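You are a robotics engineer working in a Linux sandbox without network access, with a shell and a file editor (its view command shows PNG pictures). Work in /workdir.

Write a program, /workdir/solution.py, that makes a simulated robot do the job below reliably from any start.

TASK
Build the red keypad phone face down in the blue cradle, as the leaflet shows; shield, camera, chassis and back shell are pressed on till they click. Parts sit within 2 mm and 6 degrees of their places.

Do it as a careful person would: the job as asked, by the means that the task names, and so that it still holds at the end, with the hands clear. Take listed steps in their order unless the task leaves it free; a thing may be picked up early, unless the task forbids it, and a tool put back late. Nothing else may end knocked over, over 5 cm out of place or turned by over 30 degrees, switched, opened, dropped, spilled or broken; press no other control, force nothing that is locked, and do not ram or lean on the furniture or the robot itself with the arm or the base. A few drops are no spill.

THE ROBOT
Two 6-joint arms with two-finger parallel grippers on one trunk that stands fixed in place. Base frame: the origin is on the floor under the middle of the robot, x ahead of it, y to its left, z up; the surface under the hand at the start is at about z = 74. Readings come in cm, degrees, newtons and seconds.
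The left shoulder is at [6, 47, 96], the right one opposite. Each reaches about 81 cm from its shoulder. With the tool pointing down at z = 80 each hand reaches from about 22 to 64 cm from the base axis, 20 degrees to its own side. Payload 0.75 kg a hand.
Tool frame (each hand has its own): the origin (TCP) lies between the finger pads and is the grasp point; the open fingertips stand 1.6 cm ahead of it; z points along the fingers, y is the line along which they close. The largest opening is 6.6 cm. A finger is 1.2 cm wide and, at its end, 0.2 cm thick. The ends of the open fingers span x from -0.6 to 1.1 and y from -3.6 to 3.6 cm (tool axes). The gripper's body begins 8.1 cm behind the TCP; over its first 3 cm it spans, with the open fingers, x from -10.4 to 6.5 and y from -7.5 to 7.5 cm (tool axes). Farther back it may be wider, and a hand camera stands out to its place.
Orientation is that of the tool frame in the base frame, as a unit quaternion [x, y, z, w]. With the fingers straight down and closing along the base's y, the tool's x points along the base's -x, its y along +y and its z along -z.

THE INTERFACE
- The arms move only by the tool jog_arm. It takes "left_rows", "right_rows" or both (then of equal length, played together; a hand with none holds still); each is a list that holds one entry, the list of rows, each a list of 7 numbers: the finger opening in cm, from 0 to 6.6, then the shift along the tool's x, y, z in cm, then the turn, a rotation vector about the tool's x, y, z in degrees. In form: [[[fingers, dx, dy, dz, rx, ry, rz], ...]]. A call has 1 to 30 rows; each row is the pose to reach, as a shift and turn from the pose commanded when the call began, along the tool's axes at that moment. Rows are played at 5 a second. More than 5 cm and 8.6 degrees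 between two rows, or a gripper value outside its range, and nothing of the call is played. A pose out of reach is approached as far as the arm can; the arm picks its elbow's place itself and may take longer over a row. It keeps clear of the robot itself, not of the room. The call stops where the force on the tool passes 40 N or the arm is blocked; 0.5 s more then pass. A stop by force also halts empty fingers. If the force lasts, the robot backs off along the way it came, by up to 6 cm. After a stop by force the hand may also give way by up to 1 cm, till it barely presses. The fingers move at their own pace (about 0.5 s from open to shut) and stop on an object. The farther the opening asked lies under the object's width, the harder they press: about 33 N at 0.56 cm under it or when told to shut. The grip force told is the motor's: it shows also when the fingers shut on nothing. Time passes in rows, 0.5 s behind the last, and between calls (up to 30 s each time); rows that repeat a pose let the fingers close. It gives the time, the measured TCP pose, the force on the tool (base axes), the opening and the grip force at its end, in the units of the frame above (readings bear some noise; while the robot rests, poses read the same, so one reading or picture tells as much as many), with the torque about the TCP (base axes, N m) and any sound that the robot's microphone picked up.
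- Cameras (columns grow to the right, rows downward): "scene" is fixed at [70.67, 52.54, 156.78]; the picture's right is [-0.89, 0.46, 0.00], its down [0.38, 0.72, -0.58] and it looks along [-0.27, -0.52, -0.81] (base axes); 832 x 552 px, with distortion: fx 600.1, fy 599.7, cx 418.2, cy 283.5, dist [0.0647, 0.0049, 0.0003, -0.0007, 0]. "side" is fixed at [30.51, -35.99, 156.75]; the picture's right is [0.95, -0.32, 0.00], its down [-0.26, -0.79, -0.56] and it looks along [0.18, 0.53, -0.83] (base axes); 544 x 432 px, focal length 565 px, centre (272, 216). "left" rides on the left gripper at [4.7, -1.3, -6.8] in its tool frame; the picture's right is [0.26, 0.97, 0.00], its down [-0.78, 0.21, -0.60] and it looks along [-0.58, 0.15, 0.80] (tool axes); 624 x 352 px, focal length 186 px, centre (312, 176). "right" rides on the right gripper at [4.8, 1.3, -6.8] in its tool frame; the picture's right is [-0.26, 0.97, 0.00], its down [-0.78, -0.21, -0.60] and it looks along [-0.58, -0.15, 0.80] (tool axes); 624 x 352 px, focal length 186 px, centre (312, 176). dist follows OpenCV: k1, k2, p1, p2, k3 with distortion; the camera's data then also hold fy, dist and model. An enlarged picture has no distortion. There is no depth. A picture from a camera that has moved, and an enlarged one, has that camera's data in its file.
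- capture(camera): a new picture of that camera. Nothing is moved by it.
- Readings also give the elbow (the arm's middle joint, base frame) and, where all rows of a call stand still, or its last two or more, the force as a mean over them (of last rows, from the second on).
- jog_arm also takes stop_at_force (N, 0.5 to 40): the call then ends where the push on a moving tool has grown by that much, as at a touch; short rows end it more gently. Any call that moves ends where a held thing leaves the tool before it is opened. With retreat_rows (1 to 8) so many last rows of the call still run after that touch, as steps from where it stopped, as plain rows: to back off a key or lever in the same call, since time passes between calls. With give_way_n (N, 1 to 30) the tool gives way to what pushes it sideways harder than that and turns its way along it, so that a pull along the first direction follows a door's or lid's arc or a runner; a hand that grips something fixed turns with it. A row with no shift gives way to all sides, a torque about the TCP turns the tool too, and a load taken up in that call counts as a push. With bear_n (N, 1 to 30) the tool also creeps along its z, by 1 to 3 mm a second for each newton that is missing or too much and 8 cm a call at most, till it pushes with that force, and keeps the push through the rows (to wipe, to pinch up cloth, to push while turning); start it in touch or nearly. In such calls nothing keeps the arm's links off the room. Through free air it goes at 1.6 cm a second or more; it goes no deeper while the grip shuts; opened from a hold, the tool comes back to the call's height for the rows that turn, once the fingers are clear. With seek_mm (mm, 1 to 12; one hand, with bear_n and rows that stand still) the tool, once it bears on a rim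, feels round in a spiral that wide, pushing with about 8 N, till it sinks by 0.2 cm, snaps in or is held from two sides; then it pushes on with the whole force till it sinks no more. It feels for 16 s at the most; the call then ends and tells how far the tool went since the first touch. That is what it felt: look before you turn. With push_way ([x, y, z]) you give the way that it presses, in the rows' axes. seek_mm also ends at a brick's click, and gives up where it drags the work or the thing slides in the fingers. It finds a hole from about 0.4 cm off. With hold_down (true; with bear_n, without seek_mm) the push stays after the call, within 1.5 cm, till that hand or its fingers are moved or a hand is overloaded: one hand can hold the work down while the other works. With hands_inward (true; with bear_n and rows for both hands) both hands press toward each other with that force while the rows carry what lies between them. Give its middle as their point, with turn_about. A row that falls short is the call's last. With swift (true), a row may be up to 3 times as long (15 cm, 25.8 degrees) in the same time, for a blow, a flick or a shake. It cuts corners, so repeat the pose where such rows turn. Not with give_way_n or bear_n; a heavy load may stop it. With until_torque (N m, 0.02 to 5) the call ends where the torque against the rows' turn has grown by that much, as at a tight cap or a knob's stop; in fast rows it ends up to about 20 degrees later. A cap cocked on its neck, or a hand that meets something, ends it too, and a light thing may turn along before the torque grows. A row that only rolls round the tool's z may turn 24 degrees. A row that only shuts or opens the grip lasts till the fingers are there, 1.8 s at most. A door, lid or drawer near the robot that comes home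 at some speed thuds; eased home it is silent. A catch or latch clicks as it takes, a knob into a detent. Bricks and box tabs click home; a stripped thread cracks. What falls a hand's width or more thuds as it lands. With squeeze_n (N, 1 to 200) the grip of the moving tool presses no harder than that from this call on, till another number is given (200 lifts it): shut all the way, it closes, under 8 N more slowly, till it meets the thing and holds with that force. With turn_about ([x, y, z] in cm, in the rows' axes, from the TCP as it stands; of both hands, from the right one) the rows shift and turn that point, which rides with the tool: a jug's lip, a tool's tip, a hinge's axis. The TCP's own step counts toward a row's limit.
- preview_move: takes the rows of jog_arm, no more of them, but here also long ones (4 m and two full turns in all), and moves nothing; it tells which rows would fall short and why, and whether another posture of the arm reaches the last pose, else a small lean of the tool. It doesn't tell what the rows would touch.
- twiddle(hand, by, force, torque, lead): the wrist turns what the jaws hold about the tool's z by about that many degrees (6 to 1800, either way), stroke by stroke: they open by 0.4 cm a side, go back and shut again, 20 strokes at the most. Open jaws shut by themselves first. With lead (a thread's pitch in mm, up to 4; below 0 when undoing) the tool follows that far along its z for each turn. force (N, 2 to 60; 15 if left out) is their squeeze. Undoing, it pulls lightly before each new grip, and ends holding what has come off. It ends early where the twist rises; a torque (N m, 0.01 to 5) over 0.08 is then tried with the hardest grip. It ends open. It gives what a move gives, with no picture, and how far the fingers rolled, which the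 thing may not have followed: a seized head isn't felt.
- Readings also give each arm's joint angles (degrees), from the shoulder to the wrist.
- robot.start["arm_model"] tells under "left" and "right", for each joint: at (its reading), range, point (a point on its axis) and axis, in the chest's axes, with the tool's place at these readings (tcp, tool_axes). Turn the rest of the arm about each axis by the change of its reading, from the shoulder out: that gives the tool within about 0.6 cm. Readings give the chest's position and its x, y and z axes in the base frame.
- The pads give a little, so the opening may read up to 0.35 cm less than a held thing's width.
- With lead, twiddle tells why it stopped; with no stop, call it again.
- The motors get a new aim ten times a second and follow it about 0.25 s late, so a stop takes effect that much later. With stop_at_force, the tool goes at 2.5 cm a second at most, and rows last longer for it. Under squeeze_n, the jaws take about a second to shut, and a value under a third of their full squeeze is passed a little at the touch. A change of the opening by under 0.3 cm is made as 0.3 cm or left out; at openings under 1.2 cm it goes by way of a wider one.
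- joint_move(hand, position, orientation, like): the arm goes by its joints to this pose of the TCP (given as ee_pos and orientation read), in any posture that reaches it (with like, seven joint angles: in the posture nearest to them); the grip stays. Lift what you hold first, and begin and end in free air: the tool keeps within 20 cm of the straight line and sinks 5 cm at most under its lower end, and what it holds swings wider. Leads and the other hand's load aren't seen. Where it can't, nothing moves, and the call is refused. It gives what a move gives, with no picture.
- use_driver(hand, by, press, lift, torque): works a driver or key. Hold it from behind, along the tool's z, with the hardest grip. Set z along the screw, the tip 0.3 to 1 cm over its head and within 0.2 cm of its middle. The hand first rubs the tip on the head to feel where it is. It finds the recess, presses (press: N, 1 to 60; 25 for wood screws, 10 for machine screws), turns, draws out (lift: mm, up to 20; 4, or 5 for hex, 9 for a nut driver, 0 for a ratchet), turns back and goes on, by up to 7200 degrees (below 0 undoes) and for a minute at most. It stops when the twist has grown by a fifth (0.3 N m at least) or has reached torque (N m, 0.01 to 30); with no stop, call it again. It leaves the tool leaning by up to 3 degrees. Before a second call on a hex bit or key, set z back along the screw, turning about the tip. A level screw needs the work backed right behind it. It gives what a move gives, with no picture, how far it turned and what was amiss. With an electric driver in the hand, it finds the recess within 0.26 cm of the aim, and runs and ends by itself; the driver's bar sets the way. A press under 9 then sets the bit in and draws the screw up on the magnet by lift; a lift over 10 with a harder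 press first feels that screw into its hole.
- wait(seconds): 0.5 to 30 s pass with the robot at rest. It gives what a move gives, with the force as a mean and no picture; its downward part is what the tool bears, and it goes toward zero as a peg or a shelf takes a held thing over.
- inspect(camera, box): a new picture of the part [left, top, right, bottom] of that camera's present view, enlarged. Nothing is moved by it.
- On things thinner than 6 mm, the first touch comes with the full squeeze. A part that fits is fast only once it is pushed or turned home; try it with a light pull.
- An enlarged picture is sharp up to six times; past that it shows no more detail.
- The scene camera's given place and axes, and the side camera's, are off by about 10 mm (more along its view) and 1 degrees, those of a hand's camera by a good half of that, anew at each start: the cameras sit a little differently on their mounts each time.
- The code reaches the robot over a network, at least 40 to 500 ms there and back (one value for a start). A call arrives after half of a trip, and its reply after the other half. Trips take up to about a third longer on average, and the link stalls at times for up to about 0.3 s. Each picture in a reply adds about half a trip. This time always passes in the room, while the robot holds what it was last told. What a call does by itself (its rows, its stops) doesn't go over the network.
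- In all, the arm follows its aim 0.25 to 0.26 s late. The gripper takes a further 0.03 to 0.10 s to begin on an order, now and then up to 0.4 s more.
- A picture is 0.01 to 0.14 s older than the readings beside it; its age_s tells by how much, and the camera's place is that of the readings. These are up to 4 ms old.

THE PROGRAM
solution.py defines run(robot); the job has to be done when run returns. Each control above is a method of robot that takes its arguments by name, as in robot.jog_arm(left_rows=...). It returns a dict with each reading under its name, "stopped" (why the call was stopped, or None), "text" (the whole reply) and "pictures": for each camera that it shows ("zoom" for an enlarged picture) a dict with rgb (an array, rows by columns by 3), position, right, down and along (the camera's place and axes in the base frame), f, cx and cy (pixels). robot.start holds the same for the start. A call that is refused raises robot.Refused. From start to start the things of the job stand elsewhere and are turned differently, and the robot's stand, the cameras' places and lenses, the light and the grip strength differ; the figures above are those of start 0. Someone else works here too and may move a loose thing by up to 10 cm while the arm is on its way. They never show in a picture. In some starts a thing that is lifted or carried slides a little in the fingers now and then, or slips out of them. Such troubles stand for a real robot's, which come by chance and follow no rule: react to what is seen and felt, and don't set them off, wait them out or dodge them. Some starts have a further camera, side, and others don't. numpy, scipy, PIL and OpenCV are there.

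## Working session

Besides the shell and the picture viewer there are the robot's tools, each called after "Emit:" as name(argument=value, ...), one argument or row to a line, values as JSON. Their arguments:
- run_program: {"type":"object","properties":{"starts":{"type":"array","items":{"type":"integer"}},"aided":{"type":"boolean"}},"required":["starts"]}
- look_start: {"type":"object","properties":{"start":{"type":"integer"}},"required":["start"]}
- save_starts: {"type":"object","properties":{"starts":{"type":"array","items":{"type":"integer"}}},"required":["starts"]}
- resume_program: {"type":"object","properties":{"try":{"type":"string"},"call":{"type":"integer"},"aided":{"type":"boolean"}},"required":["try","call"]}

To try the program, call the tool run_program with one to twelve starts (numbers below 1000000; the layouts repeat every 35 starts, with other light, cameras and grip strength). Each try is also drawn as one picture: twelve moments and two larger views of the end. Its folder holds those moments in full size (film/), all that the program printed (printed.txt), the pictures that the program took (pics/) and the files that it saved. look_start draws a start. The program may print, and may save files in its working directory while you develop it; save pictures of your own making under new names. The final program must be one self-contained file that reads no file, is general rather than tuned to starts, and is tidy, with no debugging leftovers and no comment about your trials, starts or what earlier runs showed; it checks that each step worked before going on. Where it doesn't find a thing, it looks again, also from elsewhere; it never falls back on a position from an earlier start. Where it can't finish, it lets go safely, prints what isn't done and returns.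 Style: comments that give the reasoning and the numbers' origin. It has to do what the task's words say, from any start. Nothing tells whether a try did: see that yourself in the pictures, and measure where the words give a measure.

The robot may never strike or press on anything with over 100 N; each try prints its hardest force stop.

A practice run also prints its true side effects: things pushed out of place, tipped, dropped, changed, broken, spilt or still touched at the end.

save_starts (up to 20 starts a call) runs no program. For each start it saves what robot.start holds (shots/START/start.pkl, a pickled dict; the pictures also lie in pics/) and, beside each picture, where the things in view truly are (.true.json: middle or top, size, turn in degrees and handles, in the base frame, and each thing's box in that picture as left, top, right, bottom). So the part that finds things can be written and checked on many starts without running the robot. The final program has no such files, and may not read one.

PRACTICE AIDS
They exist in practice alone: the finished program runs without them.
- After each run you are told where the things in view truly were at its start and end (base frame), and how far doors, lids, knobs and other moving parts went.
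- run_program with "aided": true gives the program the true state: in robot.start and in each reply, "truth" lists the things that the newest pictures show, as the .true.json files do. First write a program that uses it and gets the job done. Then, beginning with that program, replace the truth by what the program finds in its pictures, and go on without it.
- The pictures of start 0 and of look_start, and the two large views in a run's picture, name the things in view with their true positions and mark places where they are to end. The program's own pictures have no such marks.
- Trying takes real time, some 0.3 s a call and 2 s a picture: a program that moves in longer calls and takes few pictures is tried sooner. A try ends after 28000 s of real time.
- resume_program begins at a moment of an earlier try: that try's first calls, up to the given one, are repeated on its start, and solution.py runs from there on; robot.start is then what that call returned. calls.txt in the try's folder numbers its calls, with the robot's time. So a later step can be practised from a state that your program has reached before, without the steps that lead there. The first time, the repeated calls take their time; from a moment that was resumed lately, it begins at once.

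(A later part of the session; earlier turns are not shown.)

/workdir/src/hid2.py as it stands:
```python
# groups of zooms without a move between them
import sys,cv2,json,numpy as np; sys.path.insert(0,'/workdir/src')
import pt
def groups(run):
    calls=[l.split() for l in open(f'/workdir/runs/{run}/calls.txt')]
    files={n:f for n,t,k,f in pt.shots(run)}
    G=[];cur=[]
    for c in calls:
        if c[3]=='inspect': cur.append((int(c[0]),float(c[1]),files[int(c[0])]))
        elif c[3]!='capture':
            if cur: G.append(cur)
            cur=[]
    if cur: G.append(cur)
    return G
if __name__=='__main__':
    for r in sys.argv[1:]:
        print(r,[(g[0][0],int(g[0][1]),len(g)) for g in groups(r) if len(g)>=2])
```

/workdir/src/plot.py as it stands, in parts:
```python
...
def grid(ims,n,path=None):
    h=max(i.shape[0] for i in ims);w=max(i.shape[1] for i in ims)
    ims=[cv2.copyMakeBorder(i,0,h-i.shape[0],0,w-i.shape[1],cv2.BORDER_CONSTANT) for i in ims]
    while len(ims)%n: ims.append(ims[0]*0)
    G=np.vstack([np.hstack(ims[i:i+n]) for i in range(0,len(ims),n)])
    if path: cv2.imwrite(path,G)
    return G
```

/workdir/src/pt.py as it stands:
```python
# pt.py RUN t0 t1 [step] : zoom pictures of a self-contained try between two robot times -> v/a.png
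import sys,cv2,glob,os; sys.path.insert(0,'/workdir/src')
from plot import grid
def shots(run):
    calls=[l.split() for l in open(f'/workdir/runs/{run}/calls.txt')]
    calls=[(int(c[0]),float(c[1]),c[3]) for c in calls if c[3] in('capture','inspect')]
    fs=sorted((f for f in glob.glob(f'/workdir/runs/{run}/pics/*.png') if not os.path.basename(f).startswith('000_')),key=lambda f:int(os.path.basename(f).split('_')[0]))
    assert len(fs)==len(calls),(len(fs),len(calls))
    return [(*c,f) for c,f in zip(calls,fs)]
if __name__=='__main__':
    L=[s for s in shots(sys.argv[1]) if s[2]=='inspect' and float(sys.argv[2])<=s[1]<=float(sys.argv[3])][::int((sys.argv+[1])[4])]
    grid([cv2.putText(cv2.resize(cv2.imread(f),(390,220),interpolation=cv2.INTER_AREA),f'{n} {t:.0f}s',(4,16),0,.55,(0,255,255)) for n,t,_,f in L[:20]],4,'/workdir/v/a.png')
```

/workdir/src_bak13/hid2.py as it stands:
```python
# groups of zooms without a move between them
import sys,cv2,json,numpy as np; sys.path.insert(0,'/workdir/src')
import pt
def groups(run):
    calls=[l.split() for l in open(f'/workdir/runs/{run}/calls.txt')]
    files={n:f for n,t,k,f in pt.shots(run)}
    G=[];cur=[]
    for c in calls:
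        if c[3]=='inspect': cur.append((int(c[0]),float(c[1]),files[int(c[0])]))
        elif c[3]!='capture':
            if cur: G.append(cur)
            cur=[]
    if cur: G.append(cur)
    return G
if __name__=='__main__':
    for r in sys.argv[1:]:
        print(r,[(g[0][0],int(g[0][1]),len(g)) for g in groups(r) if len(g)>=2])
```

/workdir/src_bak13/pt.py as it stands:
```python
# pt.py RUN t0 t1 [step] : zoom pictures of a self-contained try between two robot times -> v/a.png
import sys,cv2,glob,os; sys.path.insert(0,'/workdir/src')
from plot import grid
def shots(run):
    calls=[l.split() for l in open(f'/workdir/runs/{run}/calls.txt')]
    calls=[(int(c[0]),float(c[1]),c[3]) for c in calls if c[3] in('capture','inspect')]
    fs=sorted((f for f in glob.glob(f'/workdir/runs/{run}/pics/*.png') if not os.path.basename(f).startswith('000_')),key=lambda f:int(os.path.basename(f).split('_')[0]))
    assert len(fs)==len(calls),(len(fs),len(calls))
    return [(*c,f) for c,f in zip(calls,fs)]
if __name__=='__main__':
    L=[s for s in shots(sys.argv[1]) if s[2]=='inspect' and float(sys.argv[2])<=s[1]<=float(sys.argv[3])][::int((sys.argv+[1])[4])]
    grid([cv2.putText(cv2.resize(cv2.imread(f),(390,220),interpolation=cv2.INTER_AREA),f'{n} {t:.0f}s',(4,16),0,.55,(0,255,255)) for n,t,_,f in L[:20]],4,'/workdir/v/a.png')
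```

View /workdir/v/b.png

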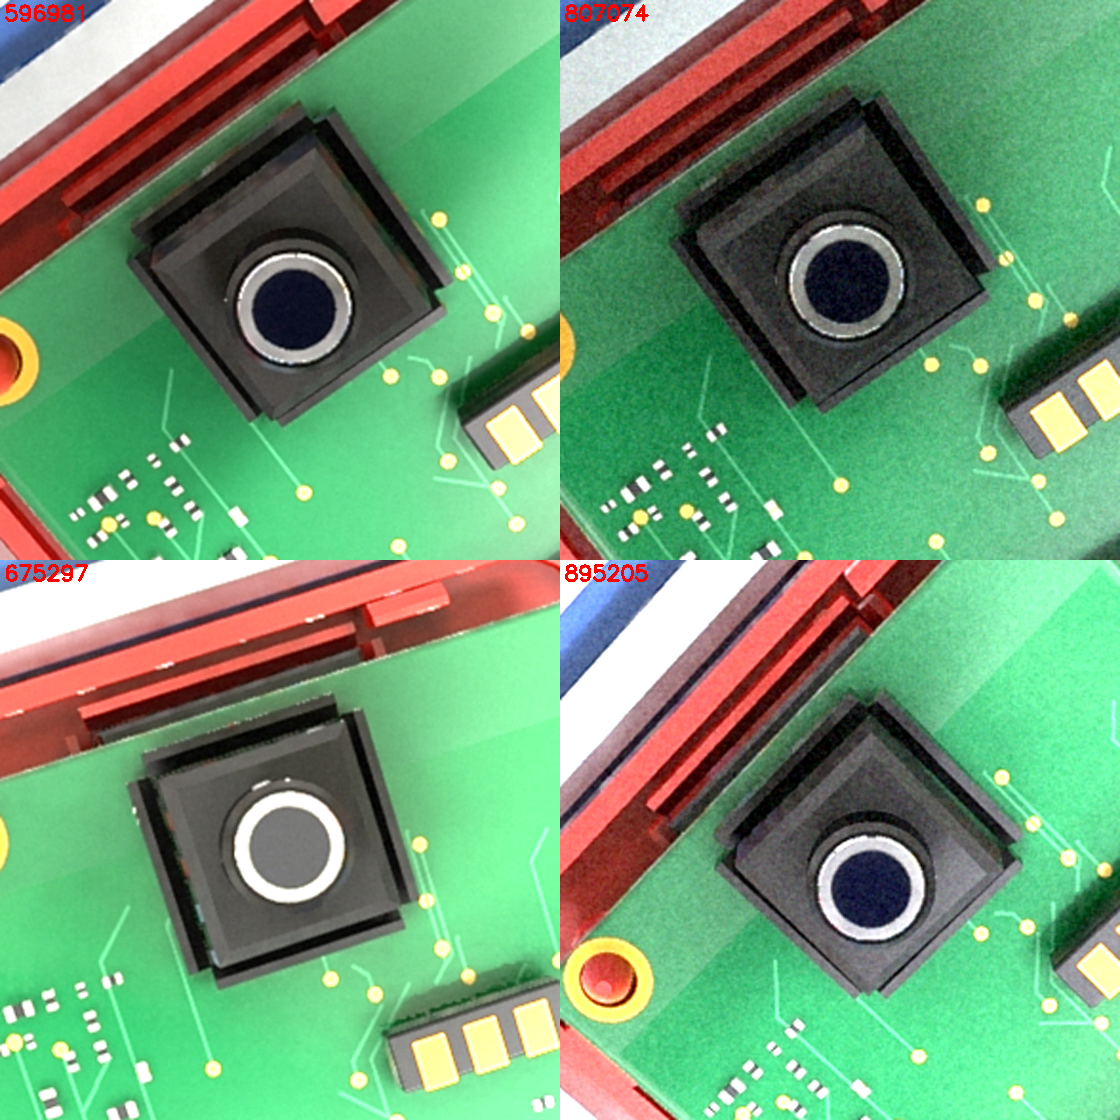

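View /workdir/v/a.png

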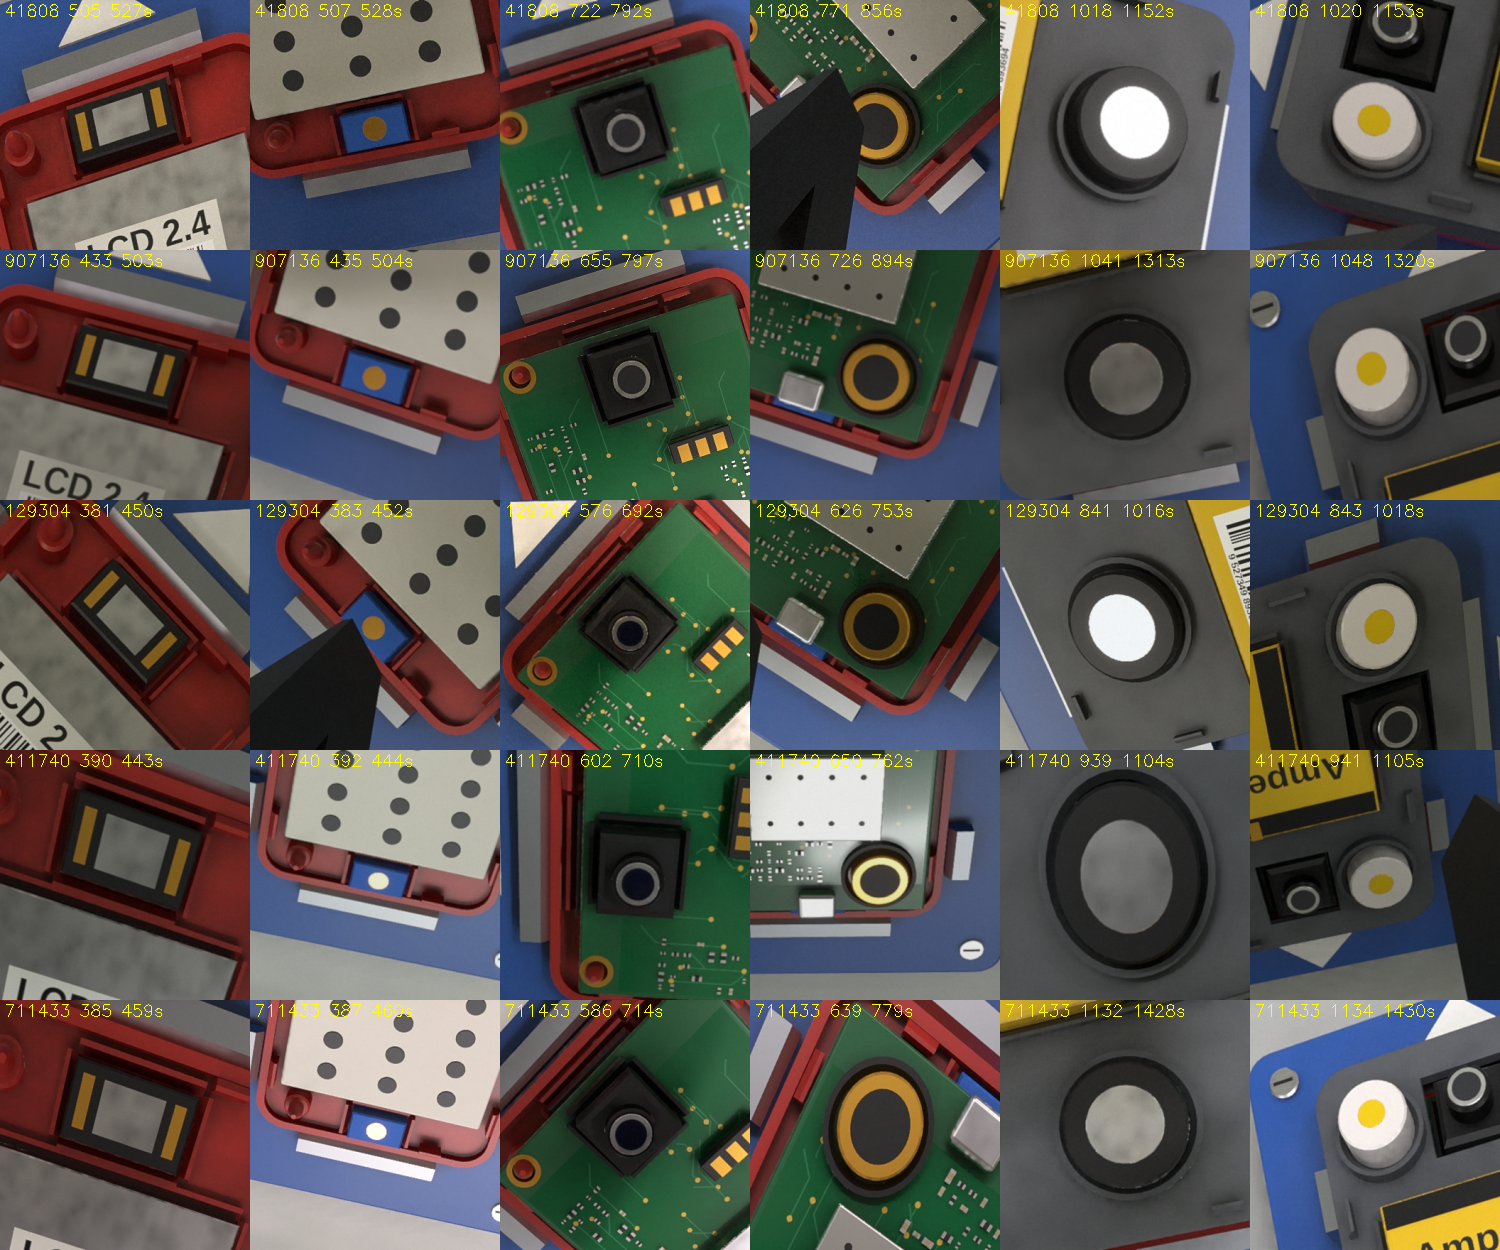

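```bash
cd /workdir && cat > src/tmp_two.py <<'E'
import sys,cv2,numpy as np; sys.path.insert(0,'/workdir/src')
import pt
from hid2 import groups
from plot import grid
def green(f):
    im=cv2.resize(cv2.imread(f),(156,88),interpolation=cv2.INTER_AREA).astype(float); b,g,r=im[...,0],im[...,1],im[...,2]
    return ((g>r*1.3)&(g>b*1.2)).mean()
ims=[]
def add(r,z):
    n,t,f=z
    ims.append(cv2.putText(cv2.resize(cv2.imread(f),(390,220),interpolation=cv2.INTER_AREA),f'{r} {n} {t:.0f}s',(4,16),0,.55,(0,255,255)))
G=groups('057_start890521')
Z=[z for g in G for z in g if 700<z[0]<984 and green(z[2])>.08]
print([z[0] for z in Z])
for z in Z[-24::2][-12:]: add('890521',z)
for z in [g for g in G if g[0][0]==1032][0]: add('890521',z)
G=groups('057_start917274')
for z in [g for g in G if g[0][0]==363][0][3:]: add('917274',z)
for z in [g for g in G if g[0][0]==693][0]: add('917274',z)
grid(ims,4,'/workdir/v/a.png')
E
python3 src/tmp_two.py
```

```text
[751, 754, 758, 772, 776]
```

View /workdir/v/a.png

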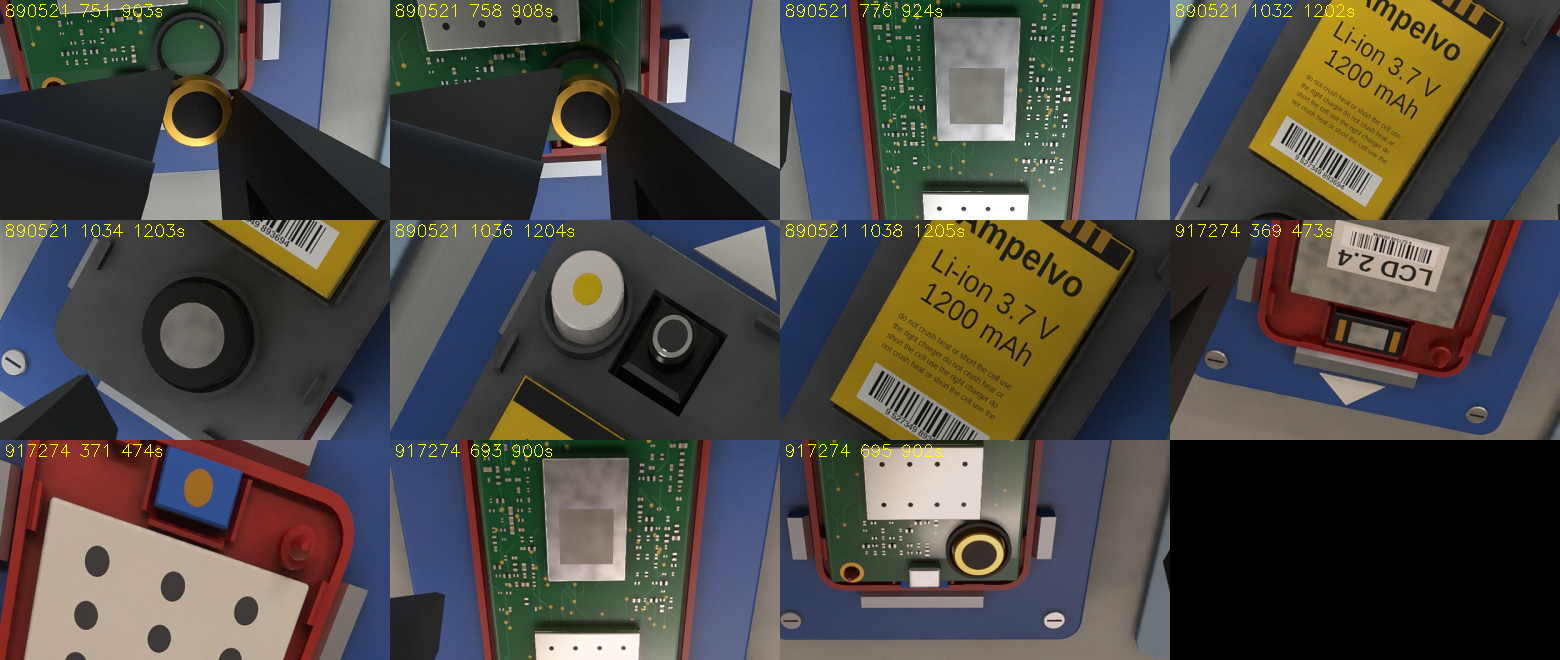

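```bash
cd /workdir && python3 src/pt.py 057_start890521 905 945 1
```

```text
(no output)
```

View /workdir/v/a.png

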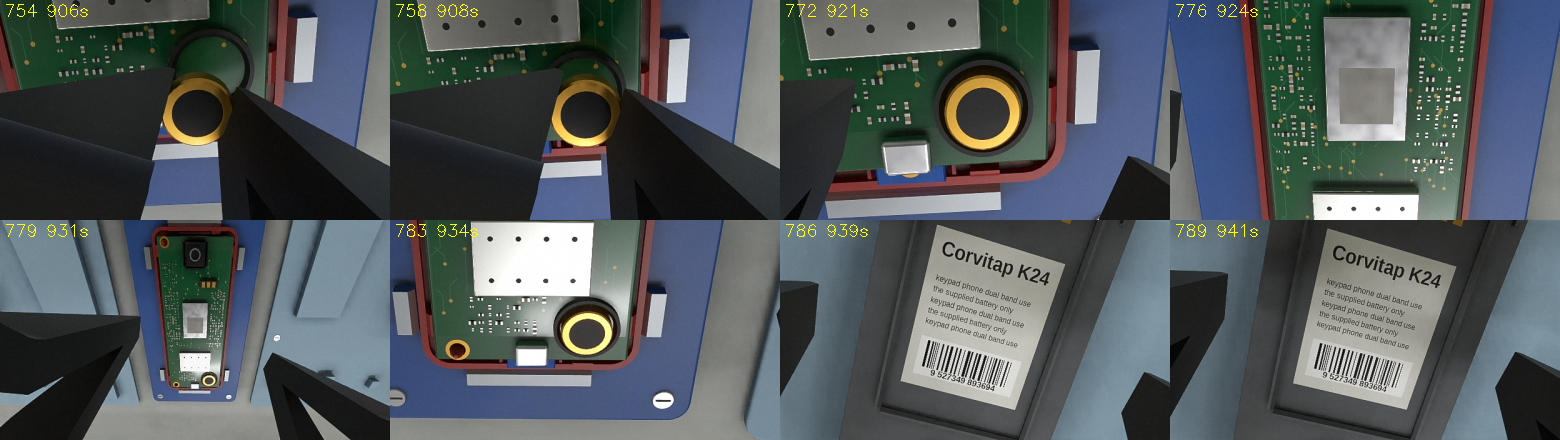

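```bash
cd /workdir && cmp solution.py final_v3.py && echo unchanged && python3 -m py_compile solution.py && echo compiles && grep -nE '^(import|from) ' solution.py; grep -nE 'open\(|imread|imwrite|np\.load|np\.save|pickle|truth|TODO|DEBUG' solution.py | head; grep -niE '#.*\b(trial|earlier run|start [0-9]+|runs/)' solution.py | head; grep -n 'print(' solution.py; wc -c runs/057_start*/printed.txt
```

```text
unchanged
compiles
12:from contextlib import suppress
13:from functools import cached_property
15:import cv2
16:import numpy as np
17:from scipy.spatial import ConvexHull
18:from scipy.spatial.transform import Rotation
2324:        print(f"Not finished: {trouble}." + f" Not fitted: {missing}." * bool(missing))
0 runs/057_start129304/printed.txt
0 runs/057_start411740/printed.txt
0 runs/057_start41808/printed.txt
0 runs/057_start596981/printed.txt
0 runs/057_start675297/printed.txt
0 runs/057_start711433/printed.txt
0 runs/057_start807074/printed.txt
0 runs/057_start890521/printed.txt
0 runs/057_start895205/printed.txt
0 runs/057_start907136/printed.txt
0 runs/057_start917274/printed.txt
0 runs/057_start969182/printed.txt
0 total
```

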